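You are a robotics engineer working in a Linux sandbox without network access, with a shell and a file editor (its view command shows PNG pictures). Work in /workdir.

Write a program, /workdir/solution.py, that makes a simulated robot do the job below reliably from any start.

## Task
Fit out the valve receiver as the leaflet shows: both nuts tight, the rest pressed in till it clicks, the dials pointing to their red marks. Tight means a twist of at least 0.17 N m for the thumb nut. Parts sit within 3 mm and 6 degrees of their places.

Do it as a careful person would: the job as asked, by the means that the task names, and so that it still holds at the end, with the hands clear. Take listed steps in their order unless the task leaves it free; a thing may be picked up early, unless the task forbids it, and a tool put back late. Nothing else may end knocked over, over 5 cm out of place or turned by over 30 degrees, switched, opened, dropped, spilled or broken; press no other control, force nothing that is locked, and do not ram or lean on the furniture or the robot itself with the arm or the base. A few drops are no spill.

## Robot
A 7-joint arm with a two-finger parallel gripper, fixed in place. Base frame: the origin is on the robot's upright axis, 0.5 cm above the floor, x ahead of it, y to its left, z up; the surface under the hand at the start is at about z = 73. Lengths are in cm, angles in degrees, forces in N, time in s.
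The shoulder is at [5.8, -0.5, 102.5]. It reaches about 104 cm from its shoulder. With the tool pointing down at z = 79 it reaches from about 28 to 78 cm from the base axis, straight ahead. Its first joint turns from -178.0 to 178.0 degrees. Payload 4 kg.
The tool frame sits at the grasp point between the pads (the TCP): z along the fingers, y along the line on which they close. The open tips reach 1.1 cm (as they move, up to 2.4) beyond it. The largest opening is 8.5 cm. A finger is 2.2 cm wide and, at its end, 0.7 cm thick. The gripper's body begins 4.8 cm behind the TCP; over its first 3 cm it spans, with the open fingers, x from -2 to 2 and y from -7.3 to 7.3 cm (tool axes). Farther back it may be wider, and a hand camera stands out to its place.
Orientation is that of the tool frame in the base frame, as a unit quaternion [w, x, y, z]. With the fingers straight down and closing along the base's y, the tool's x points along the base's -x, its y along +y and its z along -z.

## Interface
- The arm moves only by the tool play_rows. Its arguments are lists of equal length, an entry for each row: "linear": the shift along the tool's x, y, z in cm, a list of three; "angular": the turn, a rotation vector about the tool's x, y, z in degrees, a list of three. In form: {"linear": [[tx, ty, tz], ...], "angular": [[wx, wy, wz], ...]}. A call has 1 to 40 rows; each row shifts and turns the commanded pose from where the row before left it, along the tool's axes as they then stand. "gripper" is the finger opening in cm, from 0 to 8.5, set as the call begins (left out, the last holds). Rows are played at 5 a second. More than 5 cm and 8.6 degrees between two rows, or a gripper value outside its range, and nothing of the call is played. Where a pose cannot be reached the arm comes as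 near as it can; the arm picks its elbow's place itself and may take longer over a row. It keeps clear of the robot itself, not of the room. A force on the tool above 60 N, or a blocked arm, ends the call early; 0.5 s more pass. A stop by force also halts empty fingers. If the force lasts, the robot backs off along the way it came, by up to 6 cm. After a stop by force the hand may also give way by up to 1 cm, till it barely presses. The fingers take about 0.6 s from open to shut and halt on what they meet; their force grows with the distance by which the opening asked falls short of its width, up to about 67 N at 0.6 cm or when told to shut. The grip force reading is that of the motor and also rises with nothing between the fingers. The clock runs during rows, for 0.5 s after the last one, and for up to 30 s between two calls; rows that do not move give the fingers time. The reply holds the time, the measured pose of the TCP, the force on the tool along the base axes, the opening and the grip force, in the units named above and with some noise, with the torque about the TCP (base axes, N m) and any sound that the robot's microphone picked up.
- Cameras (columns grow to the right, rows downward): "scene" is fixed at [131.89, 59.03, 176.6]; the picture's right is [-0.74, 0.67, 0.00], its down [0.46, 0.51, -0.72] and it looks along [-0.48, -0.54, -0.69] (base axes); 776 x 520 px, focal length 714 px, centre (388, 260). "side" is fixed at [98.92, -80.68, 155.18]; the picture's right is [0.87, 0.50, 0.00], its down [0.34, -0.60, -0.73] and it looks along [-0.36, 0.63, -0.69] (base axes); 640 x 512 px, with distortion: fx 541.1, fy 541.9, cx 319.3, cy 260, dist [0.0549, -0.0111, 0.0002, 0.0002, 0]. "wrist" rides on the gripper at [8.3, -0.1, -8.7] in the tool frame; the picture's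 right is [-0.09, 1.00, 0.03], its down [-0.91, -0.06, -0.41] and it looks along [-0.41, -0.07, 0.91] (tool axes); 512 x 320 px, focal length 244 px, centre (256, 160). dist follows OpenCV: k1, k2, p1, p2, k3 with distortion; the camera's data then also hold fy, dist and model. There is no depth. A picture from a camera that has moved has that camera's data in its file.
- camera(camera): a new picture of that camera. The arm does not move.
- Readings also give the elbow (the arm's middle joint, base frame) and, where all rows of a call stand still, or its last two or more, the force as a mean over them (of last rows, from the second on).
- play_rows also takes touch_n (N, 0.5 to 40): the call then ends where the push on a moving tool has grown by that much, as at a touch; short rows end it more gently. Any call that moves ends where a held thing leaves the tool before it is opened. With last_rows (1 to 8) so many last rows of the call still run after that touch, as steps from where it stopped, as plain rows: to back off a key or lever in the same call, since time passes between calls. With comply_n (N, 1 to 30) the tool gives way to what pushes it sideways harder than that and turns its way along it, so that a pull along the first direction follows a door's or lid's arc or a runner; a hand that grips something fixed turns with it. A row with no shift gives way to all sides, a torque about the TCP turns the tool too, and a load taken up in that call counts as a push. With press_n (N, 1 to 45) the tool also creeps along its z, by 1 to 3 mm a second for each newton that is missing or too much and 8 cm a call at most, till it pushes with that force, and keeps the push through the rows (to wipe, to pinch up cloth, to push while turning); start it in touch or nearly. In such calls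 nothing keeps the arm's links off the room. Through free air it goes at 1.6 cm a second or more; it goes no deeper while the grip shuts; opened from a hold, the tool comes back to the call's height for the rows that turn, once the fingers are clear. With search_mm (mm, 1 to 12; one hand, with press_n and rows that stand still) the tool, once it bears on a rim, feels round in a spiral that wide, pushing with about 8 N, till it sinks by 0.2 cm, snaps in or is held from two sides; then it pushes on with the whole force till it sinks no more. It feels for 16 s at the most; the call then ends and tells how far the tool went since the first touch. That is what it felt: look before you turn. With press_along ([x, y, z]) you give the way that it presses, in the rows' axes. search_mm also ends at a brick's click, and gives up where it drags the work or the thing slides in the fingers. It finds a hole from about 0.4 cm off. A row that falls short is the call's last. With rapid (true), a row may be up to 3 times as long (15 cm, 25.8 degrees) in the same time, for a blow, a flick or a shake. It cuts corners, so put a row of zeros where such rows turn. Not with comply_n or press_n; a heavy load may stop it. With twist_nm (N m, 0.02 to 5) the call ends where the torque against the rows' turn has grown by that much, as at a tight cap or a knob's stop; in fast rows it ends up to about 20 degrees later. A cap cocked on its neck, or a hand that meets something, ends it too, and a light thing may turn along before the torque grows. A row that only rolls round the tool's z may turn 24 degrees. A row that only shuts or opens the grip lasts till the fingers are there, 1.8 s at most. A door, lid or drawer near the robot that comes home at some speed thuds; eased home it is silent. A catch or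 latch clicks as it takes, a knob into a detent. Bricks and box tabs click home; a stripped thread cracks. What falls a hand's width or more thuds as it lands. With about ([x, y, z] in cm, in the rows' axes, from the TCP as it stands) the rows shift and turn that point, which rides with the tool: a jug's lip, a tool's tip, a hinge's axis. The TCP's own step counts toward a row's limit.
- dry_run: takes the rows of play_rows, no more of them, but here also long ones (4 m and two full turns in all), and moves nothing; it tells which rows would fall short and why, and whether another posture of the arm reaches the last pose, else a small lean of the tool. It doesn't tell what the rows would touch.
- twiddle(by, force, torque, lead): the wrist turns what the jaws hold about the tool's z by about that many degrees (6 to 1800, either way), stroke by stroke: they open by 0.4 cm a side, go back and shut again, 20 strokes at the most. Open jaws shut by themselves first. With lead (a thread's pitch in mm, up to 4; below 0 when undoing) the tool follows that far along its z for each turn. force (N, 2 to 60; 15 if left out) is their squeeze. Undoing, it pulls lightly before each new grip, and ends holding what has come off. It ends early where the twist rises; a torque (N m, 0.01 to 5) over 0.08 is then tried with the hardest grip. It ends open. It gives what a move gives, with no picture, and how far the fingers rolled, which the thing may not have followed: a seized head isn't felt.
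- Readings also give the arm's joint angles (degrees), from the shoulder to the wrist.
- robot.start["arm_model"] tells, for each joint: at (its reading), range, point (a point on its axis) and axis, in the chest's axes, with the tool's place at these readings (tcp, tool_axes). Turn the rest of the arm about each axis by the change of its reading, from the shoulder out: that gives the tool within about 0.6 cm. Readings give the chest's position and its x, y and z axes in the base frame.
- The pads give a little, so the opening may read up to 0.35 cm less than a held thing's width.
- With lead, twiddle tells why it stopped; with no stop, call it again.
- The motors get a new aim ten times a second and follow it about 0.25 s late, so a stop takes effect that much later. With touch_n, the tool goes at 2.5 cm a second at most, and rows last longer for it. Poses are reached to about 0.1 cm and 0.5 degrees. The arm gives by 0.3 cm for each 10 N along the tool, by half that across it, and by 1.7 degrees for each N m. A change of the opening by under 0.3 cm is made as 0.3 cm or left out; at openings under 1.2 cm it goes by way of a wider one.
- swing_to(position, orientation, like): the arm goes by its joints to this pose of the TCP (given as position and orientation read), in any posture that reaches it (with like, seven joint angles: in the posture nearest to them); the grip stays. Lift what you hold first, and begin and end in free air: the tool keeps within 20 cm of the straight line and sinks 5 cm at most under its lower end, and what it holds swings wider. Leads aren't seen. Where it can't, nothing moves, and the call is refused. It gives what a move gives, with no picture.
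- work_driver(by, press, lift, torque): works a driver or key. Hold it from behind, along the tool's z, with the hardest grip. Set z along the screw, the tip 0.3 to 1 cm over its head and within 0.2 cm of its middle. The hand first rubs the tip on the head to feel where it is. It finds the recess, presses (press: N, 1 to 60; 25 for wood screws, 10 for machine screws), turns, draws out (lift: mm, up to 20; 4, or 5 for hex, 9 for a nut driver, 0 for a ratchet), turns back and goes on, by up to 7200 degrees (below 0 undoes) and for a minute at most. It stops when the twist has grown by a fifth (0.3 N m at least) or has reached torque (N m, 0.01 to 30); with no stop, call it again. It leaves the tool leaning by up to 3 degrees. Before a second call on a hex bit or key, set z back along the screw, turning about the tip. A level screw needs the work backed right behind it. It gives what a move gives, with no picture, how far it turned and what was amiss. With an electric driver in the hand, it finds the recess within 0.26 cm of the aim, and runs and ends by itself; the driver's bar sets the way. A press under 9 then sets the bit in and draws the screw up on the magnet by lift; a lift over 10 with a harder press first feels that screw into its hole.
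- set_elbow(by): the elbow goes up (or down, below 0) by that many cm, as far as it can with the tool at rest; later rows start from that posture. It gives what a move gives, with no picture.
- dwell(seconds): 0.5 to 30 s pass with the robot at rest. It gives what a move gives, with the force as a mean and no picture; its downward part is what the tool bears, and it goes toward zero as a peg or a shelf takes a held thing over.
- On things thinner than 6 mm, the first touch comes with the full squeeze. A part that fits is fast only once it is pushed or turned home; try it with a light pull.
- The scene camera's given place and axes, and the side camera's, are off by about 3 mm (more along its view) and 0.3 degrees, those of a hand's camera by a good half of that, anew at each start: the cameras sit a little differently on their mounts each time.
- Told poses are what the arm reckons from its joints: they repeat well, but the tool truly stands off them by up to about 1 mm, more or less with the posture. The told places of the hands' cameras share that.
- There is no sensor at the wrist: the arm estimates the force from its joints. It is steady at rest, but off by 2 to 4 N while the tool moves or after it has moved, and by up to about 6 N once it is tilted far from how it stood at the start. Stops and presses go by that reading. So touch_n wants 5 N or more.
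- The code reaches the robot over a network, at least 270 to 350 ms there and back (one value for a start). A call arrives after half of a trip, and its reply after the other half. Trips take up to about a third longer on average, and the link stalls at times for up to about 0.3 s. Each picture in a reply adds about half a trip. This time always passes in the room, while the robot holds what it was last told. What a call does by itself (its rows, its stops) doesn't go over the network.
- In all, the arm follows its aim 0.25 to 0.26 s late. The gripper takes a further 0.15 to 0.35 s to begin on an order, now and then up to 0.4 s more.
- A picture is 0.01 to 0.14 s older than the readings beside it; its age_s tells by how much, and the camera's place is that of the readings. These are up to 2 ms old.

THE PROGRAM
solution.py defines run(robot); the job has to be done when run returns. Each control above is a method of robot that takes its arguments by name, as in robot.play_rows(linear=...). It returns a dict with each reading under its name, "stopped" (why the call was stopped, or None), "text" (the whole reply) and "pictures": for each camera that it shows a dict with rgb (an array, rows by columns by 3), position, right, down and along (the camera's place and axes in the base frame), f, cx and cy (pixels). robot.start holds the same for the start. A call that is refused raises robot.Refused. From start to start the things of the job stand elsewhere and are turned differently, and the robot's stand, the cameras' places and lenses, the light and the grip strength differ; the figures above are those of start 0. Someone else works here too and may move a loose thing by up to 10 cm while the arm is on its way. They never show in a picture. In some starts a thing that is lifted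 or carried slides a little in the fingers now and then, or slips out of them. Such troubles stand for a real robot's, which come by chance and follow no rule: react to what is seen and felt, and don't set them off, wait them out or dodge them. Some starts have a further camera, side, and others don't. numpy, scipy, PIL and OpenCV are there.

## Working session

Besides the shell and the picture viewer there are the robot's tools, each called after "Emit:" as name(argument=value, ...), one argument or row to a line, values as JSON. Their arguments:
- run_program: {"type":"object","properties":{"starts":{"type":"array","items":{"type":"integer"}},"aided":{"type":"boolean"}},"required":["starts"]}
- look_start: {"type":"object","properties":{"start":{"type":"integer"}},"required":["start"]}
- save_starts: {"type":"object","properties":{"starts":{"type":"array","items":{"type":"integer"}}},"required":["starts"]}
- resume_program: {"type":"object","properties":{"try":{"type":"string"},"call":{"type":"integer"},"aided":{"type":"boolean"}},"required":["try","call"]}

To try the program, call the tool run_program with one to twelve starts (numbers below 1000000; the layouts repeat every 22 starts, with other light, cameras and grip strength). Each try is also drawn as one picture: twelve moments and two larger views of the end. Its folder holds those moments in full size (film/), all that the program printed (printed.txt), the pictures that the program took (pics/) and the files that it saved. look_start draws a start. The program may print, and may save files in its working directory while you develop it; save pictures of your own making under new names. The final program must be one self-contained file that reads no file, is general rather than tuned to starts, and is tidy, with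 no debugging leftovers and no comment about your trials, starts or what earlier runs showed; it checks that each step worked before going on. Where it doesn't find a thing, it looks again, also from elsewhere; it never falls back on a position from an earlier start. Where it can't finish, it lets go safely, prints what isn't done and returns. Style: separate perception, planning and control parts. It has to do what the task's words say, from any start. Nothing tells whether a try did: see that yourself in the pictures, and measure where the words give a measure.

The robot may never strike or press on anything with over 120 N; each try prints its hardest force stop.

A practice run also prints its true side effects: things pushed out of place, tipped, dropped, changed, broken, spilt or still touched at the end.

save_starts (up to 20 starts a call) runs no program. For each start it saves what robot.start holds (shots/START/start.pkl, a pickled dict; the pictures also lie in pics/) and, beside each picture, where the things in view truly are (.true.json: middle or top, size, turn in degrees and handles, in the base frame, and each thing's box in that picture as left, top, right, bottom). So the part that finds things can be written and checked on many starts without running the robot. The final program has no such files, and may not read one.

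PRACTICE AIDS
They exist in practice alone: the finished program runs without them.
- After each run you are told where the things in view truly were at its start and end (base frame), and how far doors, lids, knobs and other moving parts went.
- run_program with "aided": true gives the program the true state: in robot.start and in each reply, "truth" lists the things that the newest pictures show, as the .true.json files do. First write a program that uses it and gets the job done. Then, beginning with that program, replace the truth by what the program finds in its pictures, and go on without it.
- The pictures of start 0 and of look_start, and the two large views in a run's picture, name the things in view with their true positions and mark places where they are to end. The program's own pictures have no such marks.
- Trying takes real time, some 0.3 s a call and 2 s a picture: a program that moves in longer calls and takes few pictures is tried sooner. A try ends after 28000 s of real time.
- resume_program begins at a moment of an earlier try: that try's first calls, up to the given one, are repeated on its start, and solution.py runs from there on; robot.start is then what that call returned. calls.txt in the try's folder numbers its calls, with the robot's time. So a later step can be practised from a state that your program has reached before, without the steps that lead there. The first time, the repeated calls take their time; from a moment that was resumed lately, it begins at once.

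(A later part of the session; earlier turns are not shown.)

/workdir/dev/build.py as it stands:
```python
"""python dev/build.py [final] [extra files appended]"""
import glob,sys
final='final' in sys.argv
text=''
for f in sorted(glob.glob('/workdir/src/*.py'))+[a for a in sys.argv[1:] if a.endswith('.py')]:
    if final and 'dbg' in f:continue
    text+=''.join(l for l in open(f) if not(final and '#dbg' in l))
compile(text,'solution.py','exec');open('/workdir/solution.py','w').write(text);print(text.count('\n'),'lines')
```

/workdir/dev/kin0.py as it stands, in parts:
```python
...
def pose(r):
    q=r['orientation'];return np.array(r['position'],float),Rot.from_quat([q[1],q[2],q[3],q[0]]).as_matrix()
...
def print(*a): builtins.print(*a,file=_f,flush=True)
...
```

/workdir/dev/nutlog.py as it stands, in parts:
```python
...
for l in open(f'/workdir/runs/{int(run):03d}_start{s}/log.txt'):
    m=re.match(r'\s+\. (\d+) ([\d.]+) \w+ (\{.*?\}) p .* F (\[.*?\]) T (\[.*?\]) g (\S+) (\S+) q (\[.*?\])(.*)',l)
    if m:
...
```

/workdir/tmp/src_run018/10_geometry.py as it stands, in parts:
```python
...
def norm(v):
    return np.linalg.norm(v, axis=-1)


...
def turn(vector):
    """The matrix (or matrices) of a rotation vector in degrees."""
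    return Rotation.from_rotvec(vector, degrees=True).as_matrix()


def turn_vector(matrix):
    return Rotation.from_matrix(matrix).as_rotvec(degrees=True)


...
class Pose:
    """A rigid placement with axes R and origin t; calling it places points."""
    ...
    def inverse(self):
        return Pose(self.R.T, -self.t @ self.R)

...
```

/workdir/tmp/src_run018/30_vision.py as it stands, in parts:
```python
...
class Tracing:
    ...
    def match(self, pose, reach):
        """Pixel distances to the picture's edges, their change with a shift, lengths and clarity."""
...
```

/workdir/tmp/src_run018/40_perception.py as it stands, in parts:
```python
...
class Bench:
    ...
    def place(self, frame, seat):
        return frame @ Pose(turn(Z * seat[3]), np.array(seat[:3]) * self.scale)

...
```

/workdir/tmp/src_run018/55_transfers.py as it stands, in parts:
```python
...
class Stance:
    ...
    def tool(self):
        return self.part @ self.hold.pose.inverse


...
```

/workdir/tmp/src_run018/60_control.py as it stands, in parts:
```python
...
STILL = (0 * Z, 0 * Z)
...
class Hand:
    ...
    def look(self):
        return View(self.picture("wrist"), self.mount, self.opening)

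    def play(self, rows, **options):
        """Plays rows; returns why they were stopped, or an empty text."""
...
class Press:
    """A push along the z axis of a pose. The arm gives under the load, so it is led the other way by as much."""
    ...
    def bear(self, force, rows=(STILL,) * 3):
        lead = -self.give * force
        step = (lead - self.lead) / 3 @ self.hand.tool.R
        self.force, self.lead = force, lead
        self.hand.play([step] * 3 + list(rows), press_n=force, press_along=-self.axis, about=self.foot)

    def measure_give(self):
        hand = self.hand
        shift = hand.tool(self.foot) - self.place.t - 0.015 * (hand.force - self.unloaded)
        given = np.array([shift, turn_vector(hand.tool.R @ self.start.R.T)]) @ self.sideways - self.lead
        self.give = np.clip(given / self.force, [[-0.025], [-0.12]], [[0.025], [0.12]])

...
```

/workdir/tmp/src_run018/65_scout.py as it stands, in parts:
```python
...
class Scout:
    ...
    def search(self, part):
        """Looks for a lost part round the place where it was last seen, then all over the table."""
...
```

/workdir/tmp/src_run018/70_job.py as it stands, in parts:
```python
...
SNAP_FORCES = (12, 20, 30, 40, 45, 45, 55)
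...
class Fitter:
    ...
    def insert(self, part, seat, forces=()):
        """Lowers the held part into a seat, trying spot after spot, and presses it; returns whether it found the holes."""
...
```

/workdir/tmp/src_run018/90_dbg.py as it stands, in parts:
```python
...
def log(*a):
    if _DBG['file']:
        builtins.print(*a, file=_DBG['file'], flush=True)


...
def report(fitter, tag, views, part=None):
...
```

```bash
cd /workdir && python dev/brief.py 18_17 | cut -c1-330 | head -16; sed -n 545,582p runs/018_start17/log.txt | cut -c1-190 | sed -e 's/play_ //' -e "s/'//g" | grep -v "^   \. 42[2-6]"; cat dev/resume.py
```

```text
transformer#1 c46 t60: d002 q0.84; direct 0.6/12; S0.6/11; P1; CAB(-0.2 -0.0 -0.6 -0.0 s0.34); no[-0.16 0.13 1.77]; L0.1; TROUBLE it did not go home;
transformer#2 c77 t161: d008 q1.06; direct 0.0/0; S0.0/0; P1; no[0.06 -0.03 0.17]; d014
transformer#3 c104 t209: d015 q0.72; !in seat [0.07 -0.09 0.11];
thumb nut#1 c109 t218: d016 q0.64; direct 0.2/0; S0.3/3; P1; no[-0.01 -0.03 0.36]; d022
thumb nut#2 c137 t289: d023 q0.55; !in seat [-0.06 0.06 0.38]; stroke 2.1 165/1; NUT 16x sum 2001 last [(5, 0.38), (4, 0.58), (4, 0.69)]; CAB(-0.2 0.3 -0.1 -2.0 s0.37); d024
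thumb nut#1 c239 t535: CAB(0.1 0.1 -0.0 0.0 s0.21); d025 q0.71; direct 0.2/0; S0.2/3; P1; no[0.04 0.06 0.39]; d031
thumb nut#2 c267 t591: d032 q0.60; !in seat [0. -0.02 0.45]; stroke 2.1 165/1; NUT 15x sum 2001 last [(5, 0.44), (7, 0.64), (11, 0.59)]; CAB(0.1 0.2 -0.1 -1.6 s0.36); d033
condenser#1 c368 t824: d034 q0.61; relay 5.6/14; L1.0;
condenser#2 c391 t887: d037 q0.71; direct 2.7/55; S2.0/36; REFUSED; CAB(0.0 0.0 0.0 0.1 s0.28); P1; CAB(1.0 -0.1 -0.1 0.6 s0.2); no[-0.98 0.44 0.01]; L0.7; TROUBLE it did not go home;
condenser#3 c434 t999: d043 q0.70; direct 2.7/45; S2.1/46; SLID; CAB(0.8 -0.4 -0.1 -0.1 s0.38); S1.7/37; P14(h0.05 [0.19 -0.16 0.]); L0.3;
condenser#1 c514 t1230: d050 q0.50; direct 2.9/45; S2.4/45; CAB(0.0 -0.0 -0.0 0.1 s0.24); P1; CAB(0.0 0.0 -0.0 0.1 s0.23); no[-0.04 0.15 0.21]; L0.4; TROUBLE it did not go home;
condenser#2 c555 t1338: d056 q0.71; direct 2.9/45; TROUBLE it has moved;
condenser#3 c569 t1374: d058 q0.59; d059 q0.65; relay 5.8/14; L0.1;
condenser#4 c600 t1456: d062 q0.63; relay 5.6/0; L0.0;
condenser#5 c623 t1508: d065 q0.64; direct 3.8/35; S3.5/56; REFUSED; CAB(0.0 -0.0 0.0 -0.1 s0.17); !cabinet lost; S3.5/53; CAB(0.1 0.3 0.2 -0.2 s0.19); !cabinet lost; L0.3;
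condenser#6 c664 t1616: d072 q0.91; direct 3.8/49; S3.0/42; CAB(0.1 0.3 0.2 -0.2 s0.29); CAB(-0.0 -0.0 -0.0 0.2 s0.22); P2(h-0.01 [0.06 -0.17 0.]); CAB(0.8 -0.1 -0.2 0.4 s0.16); no[-0.93 0.45 -0.01]; L1.0; REFUSED; TROUBLE it did not go home;
   . 410 935.0 {n: 5, d: [10.7, -0.08, -7.39]} p [58.76, -5.86, 93.79] F [-0.5, 0.5, 4.4] T [-0.21, 0.31, 0.21] g 2.6 82.3 q [-35, 33, -2, 115, 98, -52, -41] 
   . swing_to REFUSED it found no way there; nothing moved
   . 412 937.9 swing {} p [69.43, -17.38, 90.52] F [-2.9, 0.7, 3.0] T [0.21, -0.09, 0.09] g 2.6 81.6 q [-27, 38, -1, 103, 84, -23, -12] 
   . 413 940.4 swing {} p [73.97, -25.53, 89.58] F [-1.9, -2.9, -0.1] T [0.22, -0.17, 0.49] g 2.6 82.1 q [-21, 43, -3, 91, 70, 6, 19] 
   . 414 944.8 swing {} p [67.36, -22.09, 87.22] F [-0.8, -2.5, -1.2] T [0.22, -0.05, 0.08] g 2.6 81.1 q [-5, 52, -1, 69, 42, 61, 77] 
hold q 0.16 [-0.12  0.01 -0.08] [-0.07  1.16  0.03] other 0.18 [-0.12  0.02 -0.08] [1.15 1.9  1.25] 
cabinet [0.02 0.08 0.12] [-0.11  0.08 -0.47] support 0.31 share 0.85
d040_seat_condenser q 0.16 true-est [-0.08  0.09 -0.15] tilt 1/0 yaw 5.0/5
   . 416 947.6 {n: 3, d: [0.78, 0.05, 0.9]} p [67.37, -22.01, 86.02] F [-1.2, -1.6, -0.4] T [0.13, -0.03, 0.14] g 2.6 81.5 q [-4, 53, -1, 69, 43, 61, 75] 
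hold q 0.12 [-0.12 -0.01 -0.08] [ 0.12  0.98 -0.06] other 0.16 [-0.02 -0.03 -0.23] [-3.77  5.66 -4.45] 
cabinet [0.01 0.03 0.  ] [-0.07 -0.09  0.1 ] support 0.28 share 0.73
d041_seat_condenser q 0.12 true-est [-0.06  0.02 -0.08] tilt 1/1 yaw 4.0/4
   . 418 950.2 {n: 2, d: [0.36, 0.05, 0.4]} p [67.44, -21.92, 85.56] F [-1.5, -0.9, -0.8] T [-0.1, -0.07, 0.08] g 2.6 81.1 q [-4, 53, -1, 69, 42, 60, 75] 
   . 419 953.5 {n: 14, d: [0.88, -0.03, 1.28], touch_n: 11} p [67.46, -21.94, 85.19] F [-1.1, -0.6, -1.3] T [-0.21, -0.13, -0.01] g 2.6 81.1 q [-4, 54, 0, 70, 43, 59, 74] {stopp
   . 420 958.0 {n: 18, d: [0.04, -0.1, -0.03], press_n: 14} p [67.53, -22.0, 84.3] F [-2.0, -1.91, 13.1] T [-0.37, 0.09, 0.1] g 2.6 81.8 q [-3, 54, 0, 70, 44, 58, 72] 
poke [0. 0. 0.] [ 0.01  0.05 -0.03] [ 0.11  0.12 -0.9 ] elev 24
pressed 12 [0. 0. 0.] [-0.61 -0.23  0.15] [-0.9  -1.31 14.4 ] lead [-0.1   0.04 -0.   -0.   -0.   -0.  ]
   . 421 960.0 {n: 6, d: [0.02, -0.04, -0.01], press_n: 20} p [67.64, -22.04, 84.26] F [-2.87, -0.66, 19.94] T [-0.27, 0.31, 0.13] g 2.6 81.9 q [-3, 55, 0, 70, 44, 58, 72] 
pressed 20 [ 0.12 -0.06 -0.03] [-0.76 -0.39  0.2 ] [-1.77 -0.06 21.24] lead [-0.15  0.06 -0.   -0.   -0.   -0.  ]
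pressed 30 [ 0.12 -0.06 -0.09] [-0.43 -0.04  0.18] [-1.44 -0.45 30.68] lead [-0.44  0.15 -0.    1.13  0.58  0.  ]
pressed 40 [ 0.13 -0.06 -0.1 ] [-0.17 -0.29  0.18] [ 1.69 -1.08 40.5 ] lead [-0.78  0.26 -0.    2.09  0.83  0.  ]
pressed 45 [ 0.07 -0.01  0.01] [0.1  0.11 0.05] [ 3.59 -1.98 45.4 ] lead [-1.    0.33 -0.    2.54  1.26  0.  ]
pressed 45 [ 0.07 -0.01  0.01] [0.1  0.11 0.05] [ 3.59 -1.98 45.4 ] lead [-1.    0.33 -0.    2.54  1.26  0.  ]
pressed 55 [ 0.13 -0.06 -0.01] [-0.1  -0.06  0.1 ] [-3.75 -0.09  7.15] lead [-1.    0.33 -0.    2.54  1.26  0.  ]
NO CLICK [ 0.8  -0.29 -0.03] [-1.95 -0.55 -0.19]
eased [-0.93  0.39 -0.01] [  0.93  -3.59 179.6 ]
hold q 0.08 [ 0.02 -0.01  0.01] [ 0.2  -0.45 -0.23] other 0.08 [ 0.03  0.01 -0.01] [ 0.13 -0.13 -0.22] 
cabinet [ 1.01 -0.15 -0.13] [0.08 1.89 0.6 ] support 0.20 share 0.64
noclick misfit [-0.98  0.44  0.01] [  0.37  -4.5  179.74]
d042_noclick_condenser q 0.04 true-est [-0.06  0.06 -0.11] tilt 3/3 yaw 4.0/4
   . 428 974.4 {n: 6, d: [-1.84, 0.04, -2.37]} p [68.58, -22.3, 87.19] F [-1.0, -1.1, -3.3] T [-0.09, -0.15, 0.17] g 2.6 81.7 q [-3, 53, 1, 68, 44, 60, 74] {stops so far: 1}
laying 0.7   [64.    6.15 75.81] [0. 1. 0.]
   . 429 976.2 {n: 2, d: [-1.85, 0.09, -2.36]} p [68.53, -22.27, 90.22] F [-0.5, -2.0, -2.3] T [-0.02, 0.02, 0.1] g 2.6 81.3 q [-3, 51, 0, 67, 43, 63, 76] {stops so far: 1}
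"""python dev/resume.py RUN_S:n exp.py -> solution.py that restores the state of record n and calls experiment(fitter, part)"""
import sys,re,pickle,base64,subprocess
r,n=sys.argv[1].split(':');run,s=map(int,r.split('_'));D=f'/workdir/runs/{run:03d}_start{s}/'
f=open(D+'views.pkl','rb')
while True:
    rec=pickle.load(f)
    if rec['name'].startswith(f'd{int(n):03d}'):break
for l in open(D+'log.txt'):
    if l.startswith(rec['name']):break
    m=re.match(r'   \. \d+ ([\d.]+) ',l)
    if m:t=m.group(1)
call=[l for l in open(D+'calls.txt') if l.split()[1]==t and 'camera' not in l][0]
data=base64.b64encode(pickle.dumps(dict(state=rec['state'],part=rec['part'],tool=rec['views'][-1]['tool'],held=any(k in rec['name'] for k in ('seat','lifted','stuck','noclick'))))).decode()
open('/workdir/tmp/resume_x.py','w').write(f'''
import base64
_REC = pickle.loads(base64.b64decode("{data}"))
def run(robot):
    d=_REC['state'];fitter=Fitter(Spy(robot));B=fitter.bench;hand=fitter.hand
    P=[p and Pose(*p) for p in d['poses']]
    B.board,B.cabinet,B.leaflet=P[:3];B.set_scale(d['scale']);B.cloth=d['cloth'];B.table_outline=d['table_outline'];B.headroom=0
    for p,q,s in zip(B.parts,P[3:],d['seats']):
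        p.pose=q;p.seated=bool(s);p.done=p.home=p.seated
        if q:p.last_seen=p.middle
    hand.mount=Mount(*[Pose(*m) for m in d['mount']])
    part=B.parts[_REC['part']] if _REC['part'] is not None else None
    if part:part.done=part.home=False
    if _REC['held']:
        pose=Pose(*_REC['tool']).inverse@part.pose
        contact=min((pose(p.point*B.scale) for p in part.kind.pinches),key=lambda c:norm(c-Z))
        hand.part,hand.hold=part,Hold(pose,contact,hand.opening+0.1,0,pose)
    try:experiment(fitter,part)
    except Capped:print('CAPPED')
'''+open(sys.argv[2]).read())
subprocess.run(['python','/workdir/dev/build.py','/workdir/tmp/resume_x.py']);print(rec['name'],'try',f'{run:03d}_start{s}','call',call)
```

```bash
cd /workdir && cat > tmp/e1.py <<'E'
def experiment(fitter, part):
    hand, B = fitter.hand, fitter.bench
    seat = min((B.seat(part) @ Pose(turn(Z*a)) for a in (0,180)), key=lambda s: norm(turn_vector(s.R.T @ part.pose.R)))
    def drive(self, forces):
        for f in (20, 30, 38):
            self.bear(f); self.measure_give()
        for k in range(12):
            if hand.clicked: break
            st = hand.play([(-0.08 * self.axis, 0 * Z)] * 3 + [STILL] * 2)
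            log('extra', k, hand.force, self.place.inverse(hand.tool(self.foot)), hand.clicked, st)
            if 'force' in st: break
        log('end', hand.clicked)
    Press.drive = drive
    fitter.insert(part, seat, SNAP_FORCES)
    report(fitter, 'noclick', [hand.look()], part)
E
python dev/resume.py 18_17:41 tmp/e1.py
```

```text
2786 lines
d041_seat_condenser try 018_start17 call 415 947.6 s play_rows
```

Emit:
resume_program(
  try="018_start17",
  call=415,
  aided=true,
)

```text
start 17: the program ran to its end; ended at 959 s after 6 calls; force stops 0; side effects: wireless condenser1 is still touched; picture: runs/019_start17/film.png
truly, at the start (base frame, cm): receiver cabinet middle [65.2, -23.4, 78.6], turned -173.0 degrees; iron transformer middle [48.0, 13.0, 77.1], turned 65.0 degrees; red valve middle [43.8, -56.9, 75.9], turned -175.0 degrees; gold valve middle [45.6, -43.8, 79.3], turned -95.0 degrees; silver valve middle [39.8, -44.9, 76.3], turned 87.0 degrees; green tuning coil middle [51.6, -49.3, 78.7], turned 85.0 degrees; orange tuning coil middle [39.2, -55.4, 75.1], turned -111.0 degrees; plug-in condenser middle [62.3, -51.3, 75.8], turned 178.0 degrees; plug-in condenser middle [56.5, -41.9, 75.8], turned 97.0 degrees; tuning dial middle [68.2, -8.3, 75.8], turned 56.0 degrees; tuning dial middle [62.3, 15.3, 75.4], turned -142.0 degrees; pilot light middle [58.2, -57.0, 75.1], turned -55.0 degrees; thumb nut middle [60.3, -9.5, 76.0], turned -95.0 degrees; thumb nut middle [58.6, 1.3, 76.0], turned -29.0 degrees; loudspeaker horn middle [49.5, 0.7, 80.5], turned 175.0 degrees; receiver leaflet middle [31.8, -18.2, 87.7], turned 85.0 degrees
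truly, at the end (base frame, cm): receiver cabinet middle [64.8, -23.7, 78.6], turned -176.0 degrees; iron transformer middle [53.8, -24.5, 82.3], turned 4.0 degrees; red valve middle [43.8, -56.9, 75.9], turned -175.0 degrees; gold valve middle [45.7, -43.8, 79.3], turned -95.0 degrees; silver valve middle [39.8, -44.9, 76.3], turned 86.0 degrees; green tuning coil middle [51.7, -49.4, 78.7], turned 85.0 degrees; orange tuning coil middle [39.2, -55.4, 75.1], turned -111.0 degrees; plug-in condenser middle [62.3, -51.3, 75.8], turned 178.0 degrees; plug-in condenser middle [67.5, -24.0, 82.2], turned 5.0 degrees; tuning dial middle [68.3, -8.4, 75.8], turned 57.0 degrees; tuning dial middle [62.3, 15.3, 75.4], turned -142.0 degrees; pilot light middle [58.2, -57.0, 75.1], turned -55.0 degrees; thumb nut middle [53.4, -19.9, 81.6], turned 106.0 degrees; thumb nut middle [54.1, -29.1, 81.6], turned -94.0 degrees; loudspeaker horn middle [49.6, 0.7, 80.5], turned 175.0 degrees; teal project board middle [54.3, -20.4, 76.7], turned 85.0 degrees
```

```bash
cd /workdir && cut -c1-330 runs/019_start17/log.txt | sed -e 's/play_ //' -e "s/'//g"
```

```text
   . 2 951.9 {n: 15, d: [1.19, -0.06, 1.6], touch_n: 11} p [67.37, -22.04, 84.42] F [-2.6, -1.5, 6.3] T [-0.29, 0.03, 0.07] g 2.6 81.8 q [-4, 54, 0, 70, 42, 58, 74] 
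poke [0. 0. 0.] [ 0.09 -0.07 -0.8 ] [ 0.09 -0.07 -0.8 ] elev 25
   . 3 953.9 {n: 6, d: [0.05, -0.14, -0.04], press_n: 20} p [67.59, -22.06, 84.26] F [-1.95, -1.98, 18.15] T [-0.46, -0.01, 0.27] g 2.6 81.8 q [-3, 54, 1, 70, 43, 57, 73] 
   . 4 956.0 {n: 6, d: [0.09, -0.44, -0.07], press_n: 30} p [67.58, -22.07, 84.24] F [1.41, -2.1, 28.94] T [-0.58, 0.2, 0.01] g 2.6 81.6 q [-3, 54, 1, 70, 43, 58, 73] 
   . 5 958.1 {n: 6, d: [0.08, -0.34, -0.07], press_n: 38} p [67.38, -22.08, 84.27] F [2.17, -2.76, 37.55] T [-0.44, 0.26, 0.11] g 2.6 81.8 q [-4, 54, 0, 70, 42, 58, 75] {heard: snap}
end True
d001_noclick_condenser q 0.02 true-est [-0.02  0.04 -0.05] tilt 0/0 yaw 5.0/4
```

```bash
cd /workdir
for s in 5 10 11 12 18 19 20 43 16 0; do echo "-- $s"; python dev/brief.py 18_$s | grep -v "^condenser#[0-9]* .*anyhow" | grep -E "TROUBLE|SLID|lost|thud|anyhow|P[6-9]|P1[0-9]|!push|!rake|^(con|dial|pil|oran|gree|gold|red|sil|horn).* no\[" | cut -c1-300; done; python dev/brief.py 18_17 | cut -c1-300 | tail -n +17
```

```text
-- 5
gold valve#1 c756 t1685: d083 q0.67; direct 0.6/12; S0.5/10; P1; no[0.07 -0.03 0.86]; L0.0; P1; TROUBLE it did not go home;
-- 10
condenser#2 c382 t806: d031 q0.92; direct 4.2/45; TROUBLE it has moved;
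condenser#3 c397 t842: d033 lost; d034s lost; d035s q0.46; d036 q0.81; relay 4.7/0; L0.0;
silver valve#1 c936 t2060: CAB(0.0 0.1 -0.1 -0.2 s0.27); d115 q0.96; direct 1.8/42; S1.3/35; P14(h0.18 [-0.05 -0.04 0.]); S3.1/35; P9(h0.17 [-0.12 -0.01 -5.]); CLICK; d124
-- 11
red valve#1 c770 t1711: d087 q0.73; direct 2.3/61; S1.4/23; P1; no[-0.04 -0.01 0.64]; L0.1; P1; TROUBLE it did not go home;
red valve#2 c820 t1836: d095 q0.74; direct 0.6/0; S0.6/0; P2(h0.19 [-0.12 0. 0.]); no[0.01 -0.13 0.63]; d102
red valve#3 c856 t1910: d103 q0.60; !in seat [0.04 -0. 0.49]; CLICK30; !pushed [-0.03 -0.07 -0.01] lean 0.0;
-- 12
dial#1 c459 t1018: d045 q1.21; direct 0.1/0; S0.1/1; P6(h0.01 [-0.23 0.01 0.]); CLICK30; d051
silver valve#2 c820 t1788: d101 q0.89; direct 1.8/50; S1.4/36; L0.5; TROUBLE no clear way for the arm;
silver valve#3 c852 t1865: d104 q0.78; direct 2.2/61; S1.3/24; L0.1; REFUSED; P1; TROUBLE no clear way for the arm;
horn#1 c918 t2010: d115 q0.85; relay 3.8/4; SLID; L0.1;
-- 18
orange coil#1 c656 t1433: d071 q1.12; relay 5.4/0; SLID; L0.0;
red valve#2 c840 t1864: d099 q0.89; direct 3.1/51; S2.4/34; P11(h0.13 [0.06 0.04 1.]); CLICK20; d105
-- 19
condenser#2 c390 t894: d032 q1.02; direct 3.2/37; S2.8/54; TROUBLE it slipped out of the fingers;
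pilot light#1 c596 t1332: d068 q0.78; relay 5.3/0; TROUBLE it has moved;
-- 20
condenser#1 c360 t760: d028 q0.86; direct 4.2/35; S2.2/53; REFUSED; P14(h-0.05 [0.27 0.02 3.]); S4.5/53; REFUSED; P14(h-0.02 [0.26 0.07 0.]); L0.3;
-- 43
thumb nut#1 c224 t470: d019 q0.71; direct 0.1/0; TROUBLE it has moved;
condenser#1 c378 t825: d031 q0.80; relay 5.9/28; SLID; L0.4;
green coil#1 c740 t1664: d087 q0.81; direct 0.1/0; S0.6/1; P9(h0.29 [-0.38 -0.02 0.]); CLICK; d093
-- 16
gold valve#1 c639 t1411: d080 q0.79; direct 0.6/12; S0.5/9; P14(h0.06 [0.01 0.06 -5.]); S0.5/10; P12(h0.14 [0.03 -0.03 4.]); CLICK30; CAB(0.2 -0.2 -0.0 -1.6 s0.54); d089
horn#1 c901 t2097: d112 q0.90; direct 5.2/34; S4.2/34; P14(h0.44 [0.13 -0.02 0.]); S6.1/33; SLID; L1.8;
-- 0
thumb nut#2 c166 t322: d018 q0.88; !in seat [0.05 -0.01 0.66]; stroke 4.9 75/22; NUT 34x sum 2445 last [(75, -0.08), (75, 0.21), (40, 0.06)]; TROUBLE it is not between the fingers;
thumb nut#2 c439 t888: d028 q0.68; !in seat [0.12 -0.06 0.52]; stroke 5.6 60/21; NUT 45x sum 2542 last [(25, 0.35), (10, -0.01), (17, 0.1)]; TROUBLE it is not between the fingers;
condenser#1 c719 t1425: d031 q0.61; TROUBLE there is no way to take it;
condenser#14 c1085 t2309: d082 q0.91; relay 5.2/55; TROUBLE no clear way for the arm;
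silver valve#1 c1566 t3446: CAB(-0.3 -0.2 -0.1 -0.4 s0.43); d155 q0.85; relay 4.3/41; L0.5; CAB(-0.1 -0.2 0.1 -0.1 s0.26); CAB(0.0 0.1 0.1 -0.0 s0.23); P9(h0.12 [-0.19 0.08 4.]);
condenser#4 c714 t1731: d079 q0.67; direct 2.9/45; S2.4/44; TROUBLE it slipped out of the fingers;
condenser#5 c733 t1777: d082s lost; d083s lost; !aim failed True; d084s lost; TROUBLE it is nowhere to be seen;
condenser#7 c822 t1927: d085 q0.65; direct 3.8/25; S3.5/62; REFUSED; SLID; CAB(1.1 -0.3 -0.2 -0.2 s0.39); S2.2/35; P1; SLID; no[-1.01 -0.57 -2.24]; L1.1; CAB(0.2 -0.4 0.3 0.7 s0.45); P1; TROUBLE it did not go home;
condenser#8 c872 t2063: d094 q0.72; d095 q0.73; relay 6.0/12; L0.0;
condenser#9 c905 t2153: d098 q0.64; direct 3.9/25; S3.4/61; SLID; CAB(0.1 0.3 -0.2 -0.9 s0.44); S3.2/40; P1; no[-0.56 0.21 0.01]; L0.5; L0.2; TROUBLE it did not go home;
condenser#8 c954 t2275: d105s lost; d106s lost; !aim failed True; d107s lost; TROUBLE it is nowhere to be seen;
condenser#10 c1051 t2438: d108 q0.53; direct 3.7/25; S3.5/60; SLID; S4.3/33; P1; no[-0.86 0.33 -0.05]; L0.3; TROUBLE it did not go home;
condenser#11 c1094 t2554: d115 q0.52; direct 3.7/25; S3.5/62; REFUSED; TROUBLE it slipped out of the fingers;
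condenser#12 c1115 t2618: d118s q0.63; d119 q0.74; direct 3.9/5; TROUBLE the fingers did not get hold of it;
condenser#11 c1136 t2664: d121s lost; d122s lost; d123s lost; TROUBLE it is nowhere to be seen;
condenser#13 c1236 t2859: d124 q0.73; relay 3.0/28; L0.6;
condenser#14 c1259 t2919: d127 q0.63; direct 4.1/25; S3.6/65; CAB(0.1 0.1 0.1 0.1 s0.24); CAB(-0.0 0.1 -0.0 -0.1 s0.23); P5(h0.03 [-0.49 -0.01 0.]); CAB(0.0 0.6 -0.1 -11.2 s0.33); no[-0.78 0.22 0.22]; L0.2; REFUSED; WANTED; TROUBLE it did not go home;
condenser#15 c1311 t3054: d134s q0.67; CAB(0.5 -0.1 0.1 10.0 s0.37); d135 q0.68; relay 6.5/11; L0.5;
condenser#14 c1338 t3119: d138s lost; d139s lost; !aim failed True; d140s lost; TROUBLE it is nowhere to be seen;
condenser#16 c1436 t3281: d141 q0.57; direct 4.0/25; S3.6/65; SLID; S5.7/37; P1; no[-0.44 0.32 -0.06]; L0.3; REFUSED; TROUBLE it did not go home;
condenser#17 c1482 t3407: d148 q0.93; direct 5.7/12; S5.3/76; REFUSED; TROUBLE it slipped out of the fingers;
condenser#18 c1504 t3472: d151s q0.81; d152 q0.70; direct 3.2/20; S3.0/69; SLID; S6.1/34; SLID; L0.4; P1;
condenser#17 c1546 t3578: d159s lost; d160s q0.42; d161 lost; d162s lost; d163s lost; d164s lost; TROUBLE it is nowhere to be seen;
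condenser#19 c1690 t3857: d165s lost; d166s lost; d167s lost; TROUBLE it is nowhere to be seen;
condenser#20 c1787 t4051: d168s lost; d169s lost;
```

```bash
cd /workdir && cat > dev/seg.py <<'E'
"""python dev/seg.py RUN_S a b [all] : log between records a and b (without call lines unless 'all')"""
import sys,re
run,s=map(int,sys.argv[1].split('_'));a,b=map(int,sys.argv[2:4]);on=False
for l in open(f'/workdir/runs/{run:03d}_start{s}/log.txt'):
    if l.startswith(f'd{a:03d}'):on=True
    if on and (len(sys.argv)>4 or not l.startswith('   . ')):
        l=l.rstrip().replace('play_ ','').replace("'",'').replace(', ',' ');l=re.sub(r' +',' ',l);l=re.sub(r' q \[.*?\]','',l) if 'q' not in sys.argv[4:] else l
        print(l.replace('stopped: stopped in ','')[:200])
    if l.startswith(f'd{b:03d}'):break
E
python dev/seg.py 18_5 87 88 all; python dev/seg.py 18_11 91 92 all;  python dev/seg.py 18_11 100 101 all
```

```text
d087_seat_goldvalve q 0.58 true-est [-0.07 -0.1 -0.06] tilt 3/1 yaw 17.0/-167
 . 777 1731.7 {n: 1 d: [0.04 -0.01 0.5]} p [61.09 -27.36 87.55] F [0.7 -0.4 2.1] T [-0.01 0.13 0.26] g 3.28 36.0 {hardest press of base trunk or arm so far: 32 N}
 . 778 1734.2 {n: 14 d: [0.22 0.03 1.52] touch_n: 11} p [61.09 -27.25 87.37] F [-0.1 -0.5 3.4] T [0.06 -0.18 0.04] g 3.28 37.0 {row 8: the force on the tool changed by as much as was asked hardest pre
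 . 779 1738.7 {n: 18 d: [-0.09 0.07 0.02] press_n: 14} p [61.06 -27.34 87.17] F [0.32 0.63 13.68] T [0.1 0.07 -0.51] g 3.28 36.4 {hardest press of base trunk or arm so far: 32 N}
poke [0. 0. 0.] [ 0.04 -0.08 0.13] [-0.02 -0.06 -0.07] elev 54
pressed 12 [0. 0. 0.] [ 0.24 -0.34 -1.12] [ 0.42 1.13 10.28] lead [-0.1 0.05 -0. -0. -0. -0. ]
 . 780 1740.8 {n: 6 d: [-0.04 0.03 0.01] press_n: 20} p [61.05 -27.34 87.17] F [-0.43 0.65 19.36] T [0.14 0.12 -0.45] g 3.28 36.5 {hardest press of base trunk or arm so far: 32 N}
pressed 20 [ 0. 0.01 -0. ] [ 0.18 -0.46 -0.97] [-0.33 1.15 15.96] lead [-0.14 0.07 -0. -0. -0. -0. ]
 . 781 1742.9 {n: 6 d: [-0.09 0.04 0.02] press_n: 30} p [61.11 -27.32 87.16] F [-1.93 1.73 28.79] T [0.13 0.3 -0.63] g 3.28 36.9 {hardest press of base trunk or arm so far: 32 N}
pressed 30 [ 0. 0.02 -0.01] [-0.14 0.14 -1.01] [-1.83 2.23 25.39] lead [-0.22 0.14 -0. -0.27 0.67 -0.01]
 . 782 1744.9 {n: 6 d: [-0.14 0.05 0.03] press_n: 40} p [61.11 -27.31 87.16] F [-2.76 2.16 39.43] T [0.12 0.44 -0.58] g 3.28 36.5 {hardest press of base trunk or arm so far: 32 N}
pressed 40 [-0.01 0.03 -0.01] [-0.35 -0.01 -0.92] [-2.66 2.66 36.03] lead [-0.34 0.24 -0. -0.18 0.7 -0.01]
 . 783 1747.0 {n: 6 d: [-0.13 0.05 0.02] press_n: 45} p [61.1 -27.31 87.15] F [-2.83 2.26 44.55] T [0.1 0.45 -0.53] g 3.28 36.7 {hardest press of base trunk or arm so far: 32 N}
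pressed 45 [-0.02 0.04 -0.02] [-0.46 -0.22 -0.77] [-2.73 2.76 41.15] lead [-0.44 0.34 -0. 0.19 0.78 -0.01]
pressed 45 [-0.02 0.04 -0.02] [-0.46 -0.22 -0.77] [-2.73 2.76 41.15] lead [-0.44 0.34 -0. 0.19 0.78 -0.01]
 . 784 1749.3 {n: 7 d: [0.06 0.01 0.31]} p [61.14 -27.37 87.14] F [-3.16 1.96 48.24] T [0.05 0.64 -0.35] g 3.28 37.2 {hardest press of base trunk or arm so far: 32 N}
pressed 55 [-0.03 0.08 -0.03] [-0.19 0.01 -0.6 ] [-3.06 2.46 44.84] lead [-0.44 0.34 -0. 0.19 0.78 -0.01]
 . 785 1751.3 {n: 6 d: [0.46 -0.22 -0.08] press_n: 3} p [61.13 -27.36 87.21] F [4.14 -0.54 5.79] T [-0.13 0.12 -0.33] g 3.28 36.7 {hardest press of base trunk or arm so far: 32 N}
NO CLICK [-0.02 0.07 0.04] [-0.18 -0. -0.51]
eased [ 0.08 -0.07 0.9 ] [ -0.3 0.24 179.48]
hold q 0.72 [ 0.01 -0.01 -0.01] [-0.12 -0.46 0.02] other 0.73 [ 0.03 -0. -0.09] [-0.04 -0.68 0.01]
cabinet [ 0.02 -0.01 0.02] [-0.13 -0.07 0.52] support 0.56 share 0.43
noclick misfit [ 0.07 -0.03 0.86] [ 0.1 -0.59 178.96]
d088_noclick_goldvalve q 0.56 true-est [-0.04 -0.01 -0.07] tilt 2/0 yaw 16.0/-167
d091_seat_redvalve q 0.65 true-est [ 0.02 -0.04 0.07] tilt 1/1 yaw -99.0/-13
 . 800 1789.2 {n: 2 d: [0.22 0.0 0.55]} p [63.32 3.9 88.51] F [-1.7 -1.3 -0.3] T [0.24 -0.24 0.11] g 3.52 82.7
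 . 801 1792.2 {n: 15 d: [0.6 -0.01 1.44] touch_n: 11} p [63.25 3.85 88.31] F [-1.9 -0.2 1.2] T [0.16 -0.1 0.11] g 3.52 83.0 {row 10: the force on the tool changed by as much as was asked}
 . 802 1796.7 {n: 18 d: [0.0 -0.11 0.0] press_n: 14} p [63.27 3.88 87.97] F [-2.78 0.52 14.18] T [-0.07 -0.03 -0.61] g 3.52 82.8
poke [0. 0. 0.] [-0.01 -0.08 0.05] [ 0.02 -0.02 -0.28] elev 47
pressed 12 [0. 0. 0.] [-0.39 -0.54 -1.38] [-0.88 0.72 12.98] lead [-0.11 -0.01 0. -0. -0. -0. ]
 . 803 1798.8 {n: 6 d: [0.0 -0.05 0.0] press_n: 20} p [63.26 3.87 87.97] F [-3.0 0.04 20.0] T [-0.05 0.06 -0.55] g 3.52 83.1
pressed 20 [-0. -0. -0.] [-0.32 -0.6 -1.28] [-1.1 0.24 18.8 ] lead [-0.16 -0.01 0. -0. -0. -0. ]
 . 804 1800.8 {n: 6 d: [0.01 -0.1 -0.01] press_n: 30} p [63.37 3.81 87.95] F [-5.54 0.03 29.53] T [-0.04 0.09 -0.54] g 3.52 83.2
pressed 30 [ 0.03 -0.01 -0.03] [ 0.08 0.17 -1.27] [-3.64 0.23 28.33] lead [-0.26 0. 0. 0.47 0.92 0.01]
 . 805 1802.8 {n: 6 d: [0.04 -0.19 -0.01] press_n: 40} p [63.34 3.83 87.94] F [-6.52 -0.9 39.93] T [-0.12 0.17 -0.5] g 3.52 82.4
pressed 40 [ 0.04 -0.03 -0.03] [-0.24 -0.15 -1.13] [-4.62 -0.7 38.73] lead [-0.45 0.03 0. 0.52 1.02 0.01]
 . 806 1804.9 {n: 6 d: [0.04 -0.17 -0.02] press_n: 45} p [63.32 3.78 87.93] F [-5.65 -1.19 44.87] T [-0.1 0.12 -0.64] g 3.52 82.8
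pressed 45 [ 0.04 -0.03 -0.05] [ 0.18 -0.42 -1.32] [-3.75 -0.99 43.67] lead [-0.62 0.07 0. 0.86 1.33 0.01]
pressed 45 [ 0.04 -0.03 -0.05] [ 0.18 -0.42 -1.32] [-3.75 -0.99 43.67] lead [-0.62 0.07 0. 0.86 1.33 0.01]
 . 807 1807.2 {n: 7 d: [0.12 0.0 0.29]} p [63.33 3.78 87.91] F [-6.46 -1.21 49.06] T [-0.12 0.16 -0.57] g 3.52 82.2
pressed 55 [ 0.07 -0.03 -0.06] [ 0.11 -0.5 -1.31] [-4.56 -1.01 47.86] lead [-0.62 0.07 0. 0.86 1.33 0.01]
 . 808 1809.2 {n: 6 d: [-0.09 0.57 0.04] press_n: 3} p [63.36 3.8 87.92] F [-1.13 -0.49 4.89] T [0.21 -0.29 -0.45] g 3.52 82.1
NO CLICK [ 0.06 -0.03 -0.05] [-0.08 -0.18 -1.29]
eased [ 0.05 -0.05 0.67] [ 0.2 0.19 -1.32]
hold q 0.66 [ 0.02 -0.02 -0.01] [ 0.03 -0.07 -0.01] other 0.67 [-0.01 -0.02 0.07] [-0.04 -0.07 0.02]
cabinet [ 0.04 -0.04 -0.01] [0.05 0.01 0.44] support 0.37 share 0.42
noclick misfit [-0.04 -0.01 0.64] [ 0.14 0.24 -1.77]
d092_noclick_redvalve q 0.49 true-est [0.03 0.03 0.1 ] tilt 2/1 yaw -100.0/-14
d100_stuck_redvalve q 0.59 true-est [-0.03 0. -0.1 ] tilt 2/1 yaw 82.0/168
 . 844 1884.7 {n: 3 d: [0.01 -0.02 -1.6]} p [63.16 3.38 88.39] F [0.2 3.4 -0.6] T [-0.48 0.0 0.01] g 3.56 82.5
 . 845 1888.3 {n: 19 d: [0.19 -0.1 2.16] touch_n: 11} p [63.4 3.28 87.66] F [1.2 1.3 0.5] T [-0.17 0.11 -0.01] g 3.56 82.7 {row 14: the force on the tool changed by as much as was asked}
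 . 846 1892.8 {n: 18 d: [-0.06 0.1 0.0] press_n: 14} p [63.37 3.23 87.38] F [-1.1 1.7 13.29] T [-0.23 0.38 -0.63] g 3.56 83.0
poke [-0.12 0. 0. ] [-0.08 0.01 0.13] [-0.12 0.04 -0.15] elev 63
pressed 12 [0. 0. 0.] [-0.01 -0.25 -1.54] [-2.3 0.4 12.79] lead [-0.11 -0.01 -0. -0. -0. -0. ]
 . 847 1894.9 {n: 6 d: [-0.02 0.04 -0.0] press_n: 20} p [63.38 3.22 87.37] F [-3.15 1.48 19.87] T [-0.23 0.49 -0.59] g 3.56 82.6
pressed 20 [-0.01 0.01 -0.01] [-0.01 -0.25 -1.44] [-4.35 0.18 19.37] lead [-0.16 -0.01 -0. -0. -0. -0. ]
 . 848 1897.0 {n: 6 d: [-0.11 0.15 -0.0] press_n: 30} p [63.39 3.23 87.37] F [-3.62 1.35 29.53] T [-0.23 0.43 -0.82] g 3.56 82.6
pressed 30 [-0.03 -0. -0.01] [-0.06 -0.36 -1.34] [-4.82 0.05 29.03] lead [-0.35 0.01 -0. 0.02 0.39 0. ]
 . 849 1899.1 {n: 6 d: [-0.14 0.21 -0.0] press_n: 40} p [63.41 3.23 87.35] F [-5.02 0.92 39.89] T [-0.31 0.27 -0.59] g 3.56 82.2
pressed 40 [-0.06 -0. -0.03] [-0.12 -0.46 -1.34] [-6.22 -0.38 39.39] lead [-0.6 0.02 -0. 0.11 1. 0. ]
 . 850 1901.1 {n: 6 d: [-0.14 0.2 -0.0] press_n: 45} p [63.42 3.17 87.32] F [-3.26 1.13 44.03] T [-0.4 0.15 -0.68] g 3.56 82.9
pressed 45 [-0.08 0.02 -0.06] [ 0.24 -0.52 -1.18] [-4.46 -0.17 43.53] lead [-0.85 0.03 -0. 0.26 1.65 0.01]
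pressed 45 [-0.08 0.02 -0.06] [ 0.24 -0.52 -1.18] [-4.46 -0.17 43.53] lead [-0.85 0.03 -0. 0.26 1.65 0.01]
 . 851 1903.4 {n: 7 d: [-0.0 -0.0 0.32]} p [63.43 3.19 87.13] F [-3.98 0.8 46.93] T [-0.37 0.21 -0.72] g 3.56 82.5
pressed 55 [-0.06 0. -0.25] [ 0.25 -0.26 -1.34] [-5.18 -0.5 46.43] lead [-0.85 0.03 -0. 0.26 1.65 0.01]
 . 852 1905.4 {n: 6 d: [0.44 -0.65 0.0] press_n: 3} p [63.41 3.22 87.15] F [-0.94 2.03 4.32] T [-0.28 -0.38 -0.69] g 3.56 83.1
NO CLICK [-0.06 0.01 -0.23] [-0.12 -0.46 -1.44]
eased [ 0.12 -0.13 0.62] [ 0.21 -0.01 178.63]
hold q 0.58 [ 0.01 -0.01 -0.01] [ 0.14 -0.18 0. ] other 0.61 [ 0.01 -0.02 -0.1 ] [-0.18 -1.66 0.02]
cabinet [ 0.14 0. -0. ] [-0.08 0.02 0.41] support 0.46 share 0.34
noclick misfit [ 0.01 -0.13 0.63] [ 0.07 -0.69 178.18]
d101_noclick_redvalve q 0.55 true-est [-0.03 0.08 -0.05] tilt 1/1 yaw 80.0/167
```

```bash
cd /workdir && cat > dev/pk2.py <<'E'
"""python dev/pk2.py RUN_S a b : pokes between records"""
import sys,re,numpy as np
np.set_printoptions(precision=2,suppress=True)
for arg in sys.argv[1:]:
  r,ab=arg.split(':');run,s=map(int,r.split('_'));a,b=map(int,ab.split('-'));on=False;H=[]
  for l in open(f'/workdir/runs/{run:03d}_start{s}/log.txt'):
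    if l.startswith(f'd{a:03d}'):on=True
    if on:
        m=re.search(r'F (\[.*?\]) T (\[.*?\])',l)
        if m:H.append((np.array(eval(m.group(1))),np.array(eval(m.group(2)))))
        elif l.startswith('poke'):print(re.sub(' +',' ',l.strip()[5:]),'dF',(H[-1][0]-H[-2][0]).round(0),'dT',(H[-1][1]-H[-2][1]))
        elif re.match(r'd\d+_(seat|stuck)|cabinet',l):print(l.strip()[:110])
    if l.startswith(f'd{b:03d}'):break
E
python dev/pk2.py 18_10:118-124 18_16:83-88
```

```text
d118_seat_silvervalve q 0.38 true-est [-0.01 -0.08 -0.03] tilt 1/1 yaw 98.0/2
cabinet [ 0.02 -0.   -0.02] [ 0.1  -0.09  0.21] support 0.48 share 0.27
d119_seat_silvervalve q 0.34 true-est [-0.03 -0.08 -0.04] tilt 1/1 yaw 99.0/3
[0. 0. 0.] [-0.03 0.06 0.18] [-0.03 0.1 0.17] elev 35 dF [-1.  0. 15.] dT [-0.04  0.07 -0.09]
d120_stuck_silvervalve q 0.40 true-est [ 0.03 -0.08 -0.07] tilt 0/0 yaw 98.0/2
[-0.21 -0.05 0. ] [-0.19 0.04 0.14] [-0.12 -0.03 0.1 ] elev 35 dF [-2.  2. 13.] dT [-0.49  0.23 -0.44]
[-0.29 -0.03 0. ] [-0.27 0.04 0.15] [-0.27 0.03 0.15] elev 35 dF [ 0. -0. 15.] dT [ 0.    0.37 -0.08]
[-0.19 -0.01 -1. ] [-0.22 0.02 0.13] [-0.2 0.01 0.12] elev 35 dF [-0.  1. 11.] dT [-0.62  0.38 -0.08]
[-0.23 -0.03 5. ] [-0.23 0.03 0.15] [-0.23 0.03 0.13] elev 35 dF [-2.  3. 13.] dT [-0.65 -0.07  0.24]
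[-0.38 -0.03 0. ] [-0.39 -0.02 0.14] [-0.41 -0.01 0.14] elev 35 dF [-2.  2. 13.] dT [-0.55 -0.01  0.25]
[-0.25 -0.02 -5. ] [-0.23 -0.01 0.14] [-0.25 0.01 0.15] elev 35 dF [-0. -2. 16.] dT [0.19 0.23 0.07]
[-0.13 0. 3. ] [ 0.04 -0.1 0.11] [-0.14 0.04 0.14] elev 35 dF [ 0.  2. 14.] dT [-0.28 -0.02 -0.01]
[-0.13 -0.02 -5. ] [-0.12 0.01 0.13] [-0.14 0.02 0.13] elev 35 dF [ 0.  2. 14.] dT [-0.27  0.2   0.01]
[-0.33 0. 3. ] [-0.36 -0.09 0.14] [-0.36 -0.06 0.13] elev 35 dF [ 1. -2. 13.] dT [-0.08  0.26 -0.26]
[-0.25 0.08 -1. ] [-0.3 0.11 0.14] [-0.31 0.1 0.12] elev 35 dF [-1.  1. 14.] dT [-0.53  0.29 -0.02]
[-0.35 -0.02 -5. ] [-0.33 0.01 0.13] [-0.3 0.03 0.13] elev 35 dF [-0. -0. 13.] dT [-0.29  0.29 -0.07]
[-0.22 -0.14 0. ] [-0.3 -0.1 0.13] [-0.31 -0.08 0.13] elev 35 dF [-4. -1. 13.] dT [-0.07 -0.11 -0.01]
[-0.05 -0.04 0. ] [-0.14 -0.01 0.14] [-0.09 0.02 0.12] elev 35 dF [-1.  1. 15.] dT [-0.33 -0.01  0.1 ]
cabinet [ 0.05  0.11 -0.05] [-0.19 -0.14 -0.06] support 0.40 share 0.37
cabinet [-0.02 -0.14  0.01] [ 0.1   0.1  -0.16] support 0.50 share 0.32
d121_seat_silvervalve q 0.38 true-est [ 0.04 -0.05  0.  ] tilt 2/2 yaw 98.0/3
cabinet [-0.   -0.04  0.03] [ 0.01 -0.07  0.13] support 0.44 share 0.27
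d122_seat_silvervalve q 0.39 true-est [ 0.05 -0.03 -0.05] tilt 0/0 yaw 98.0/2
[0. 0. 0.] [-0.09 0.03 0.17] [-0.06 0.04 0.16] elev 34 dF [-0.  0. 12.] dT [-0.34  0.17 -0.15]
d123_stuck_silvervalve q 0.46 true-est [-0.   -0.06 -0.04] tilt 1/1 yaw 98.0/2
[-0.19 -0.02 0. ] [-0.21 -0.08 0.14] [-0.12 -0.03 0.08] elev 34 dF [-1.  2. 15.] dT [-0.43  0.07 -0.35]
[-0.28 -0.01 0. ] [-0.39 -0.02 0.15] [-0.37 0. 0.14] elev 34 dF [-1.  2. 16.] dT [-0.32  0.26  0.04]
[-0.21 0.02 -2. ] [-0.26 0.06 0.14] [-0.24 0.09 0.14] elev 34 dF [-1. -0. 13.] dT [-0.43  0.18 -0.13]
[-0.21 -0.01 4. ] [-0.27 -0.06 0.13] [-0.23 -0.04 0.12] elev 34 dF [-0.  1. 14.] dT [-0.32 -0.04 -0.08]
[-0.24 -0.03 -5. ] [-0.23 -0.08 0.14] [-0.24 -0.07 0.14] elev 34 dF [-0.  1. 13.] dT [-0.27  0.23 -0.08]
[-0.31 0.02 2. ] [-0.36 0.1 0.15] [-0.34 0.12 0.14] elev 34 dF [-1.  1. 15.] dT [-0.38  0.26 -0.18]
[-0.14 0.04 3. ] [-0.11 0.01 0.13] [-0.11 -0.01 0.1 ] elev 34 dF [-2.  1. 14.] dT [-0.12  0.77 -0.54]
[-0.12 -0.01 -5. ] [-0.07 -0.01 -0.8 ] [-0.07 -0.01 -0.8 ] elev 34 dF [-2.  1.  9.] dT [-0.43  0.02  0.28]
cabinet [ 0.02 -0.01 -0.01] [-0.13  0.02 -0.24] support 0.49 share 0.28
d083_seat_goldvalve q 0.55 true-est [-0.03  0.07 -0.06] tilt 3/2 yaw 158.0/73
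cabinet [ 0.03  0.01 -0.  ] [ 0.02 -0.03 -0.01] support 0.51 share 0.43
d084_seat_goldvalve q 0.56 true-est [-0.03 -0.02  0.01] tilt 4/2 yaw 158.0/73
[0. 0. 0.] [ 0. -0.05 0.06] [ 0.09 -0.06 0.07] elev 55 dF [-2.  1. 13.] dT [ 0.09  0.05 -0.01]
d085_stuck_goldvalve q 0.54 true-est [-0.08  0.03 -0.02] tilt 4/2 yaw 158.0/73
[-0.14 0.03 0. ] [-0.12 -0.05 0.09] [-0. -0.06 0.09] elev 55 dF [-1.  0. 12.] dT [ 0.   -0.05 -0.02]
[-0.13 0.04 0. ] [-0.11 -0.05 0.09] [-0.02 -0.03 0.08] elev 55 dF [-1.  0. 12.] dT [-0.05  0.01 -0.1 ]
[-0.11 0.04 -4. ] [-0.08 -0.1 0.1 ] [-0.06 -0.12 0.09] elev 55 dF [-0. -0. 14.] dT [0.2  0.08 0.  ]
[-0.1 0.05 4. ] [-0.05 0.02 0.1 ] [-0. 0. 0.09] elev 55 dF [-0.  1. 12.] dT [-0.06  0.2  -0.17]
[-0.02 0.07 -3. ] [ 0. -0.08 0.1 ] [ 0.11 -0.04 0.07] elev 55 dF [-1. -0. 13.] dT [ 0.23  0.05 -0.06]
[-0.2 -0.01 1. ] [-0.09 -0.02 0.11] [-0.08 -0.06 0.1 ] elev 55 dF [-0.  1. 12.] dT [-0.17  0.17  0.01]
[0.05 0.07 1. ] [0.11 0.01 0.09] [0.1 0.01 0.1 ] elev 55 dF [-1.  1. 13.] dT [ 0.01  0.   -0.2 ]
[-0.07 0.04 -6. ] [-0.08 0.04 0.11] [-0.01 -0.01 0.1 ] elev 55 dF [-2.  1. 12.] dT [-0.34  0.04 -0.01]
[-0.12 0.01 6. ] [-0.07 -0.01 0.1 ] [-0.04 -0.02 0.09] elev 55 dF [-1. -0. 12.] dT [ 0.16  0.09 -0.06]
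[-0.25 0.01 -3. ] [-0.2 0.01 0.1 ] [-0.18 -0.02 0.1 ] elev 55 dF [-2.  2. 10.] dT [ 0.05  0.   -0.22]
[0.15 0.03 0. ] [0.18 0.02 0.09] [0.2 0.01 0.08] elev 55 dF [-1. -1. 11.] dT [0.28 0.15 0.16]
[0.01 0.03 6. ] [0.03 0.05 0.11] [0.06 0.03 0.11] elev 55 dF [-2. -0. 13.] dT [0.01 0.12 0.  ]
[ 0.01 0.06 -5. ] [0.08 0.03 0.09] [ 0.12 -0.03 0.1 ] elev 55 dF [-3.  2. 12.] dT [0.01 0.   0.  ]
cabinet [ 0.2  -0.12 -0.06] [ 0.1  -0.27  0.44] support 0.47 share 0.61
cabinet [ 0.01 -0.03 -0.04] [ 0.49 -0.2  -0.07] support 0.56 share 0.49
d086_seat_goldvalve q 0.60 true-est [-0.01 -0.04  0.03] tilt 3/2 yaw 68.0/-17
cabinet [ 0.    0.02 -0.  ] [ 0.11 -0.06  0.04] support 0.54 share 0.46
d087_seat_goldvalve q 0.60 true-est [-0.08 -0.14 -0.04] tilt 3/2 yaw 68.0/-17
[0. 0. 0.] [ 0.07 -0.03 0.14] [0.11 0. 0.13] elev 53 dF [-3. -1. 13.] dT [-0.02 -0.07 -0.02]
d088_stuck_goldvalve q 0.54 true-est [-0.02  0.01  0.  ] tilt 2/2 yaw 67.0/-17
```

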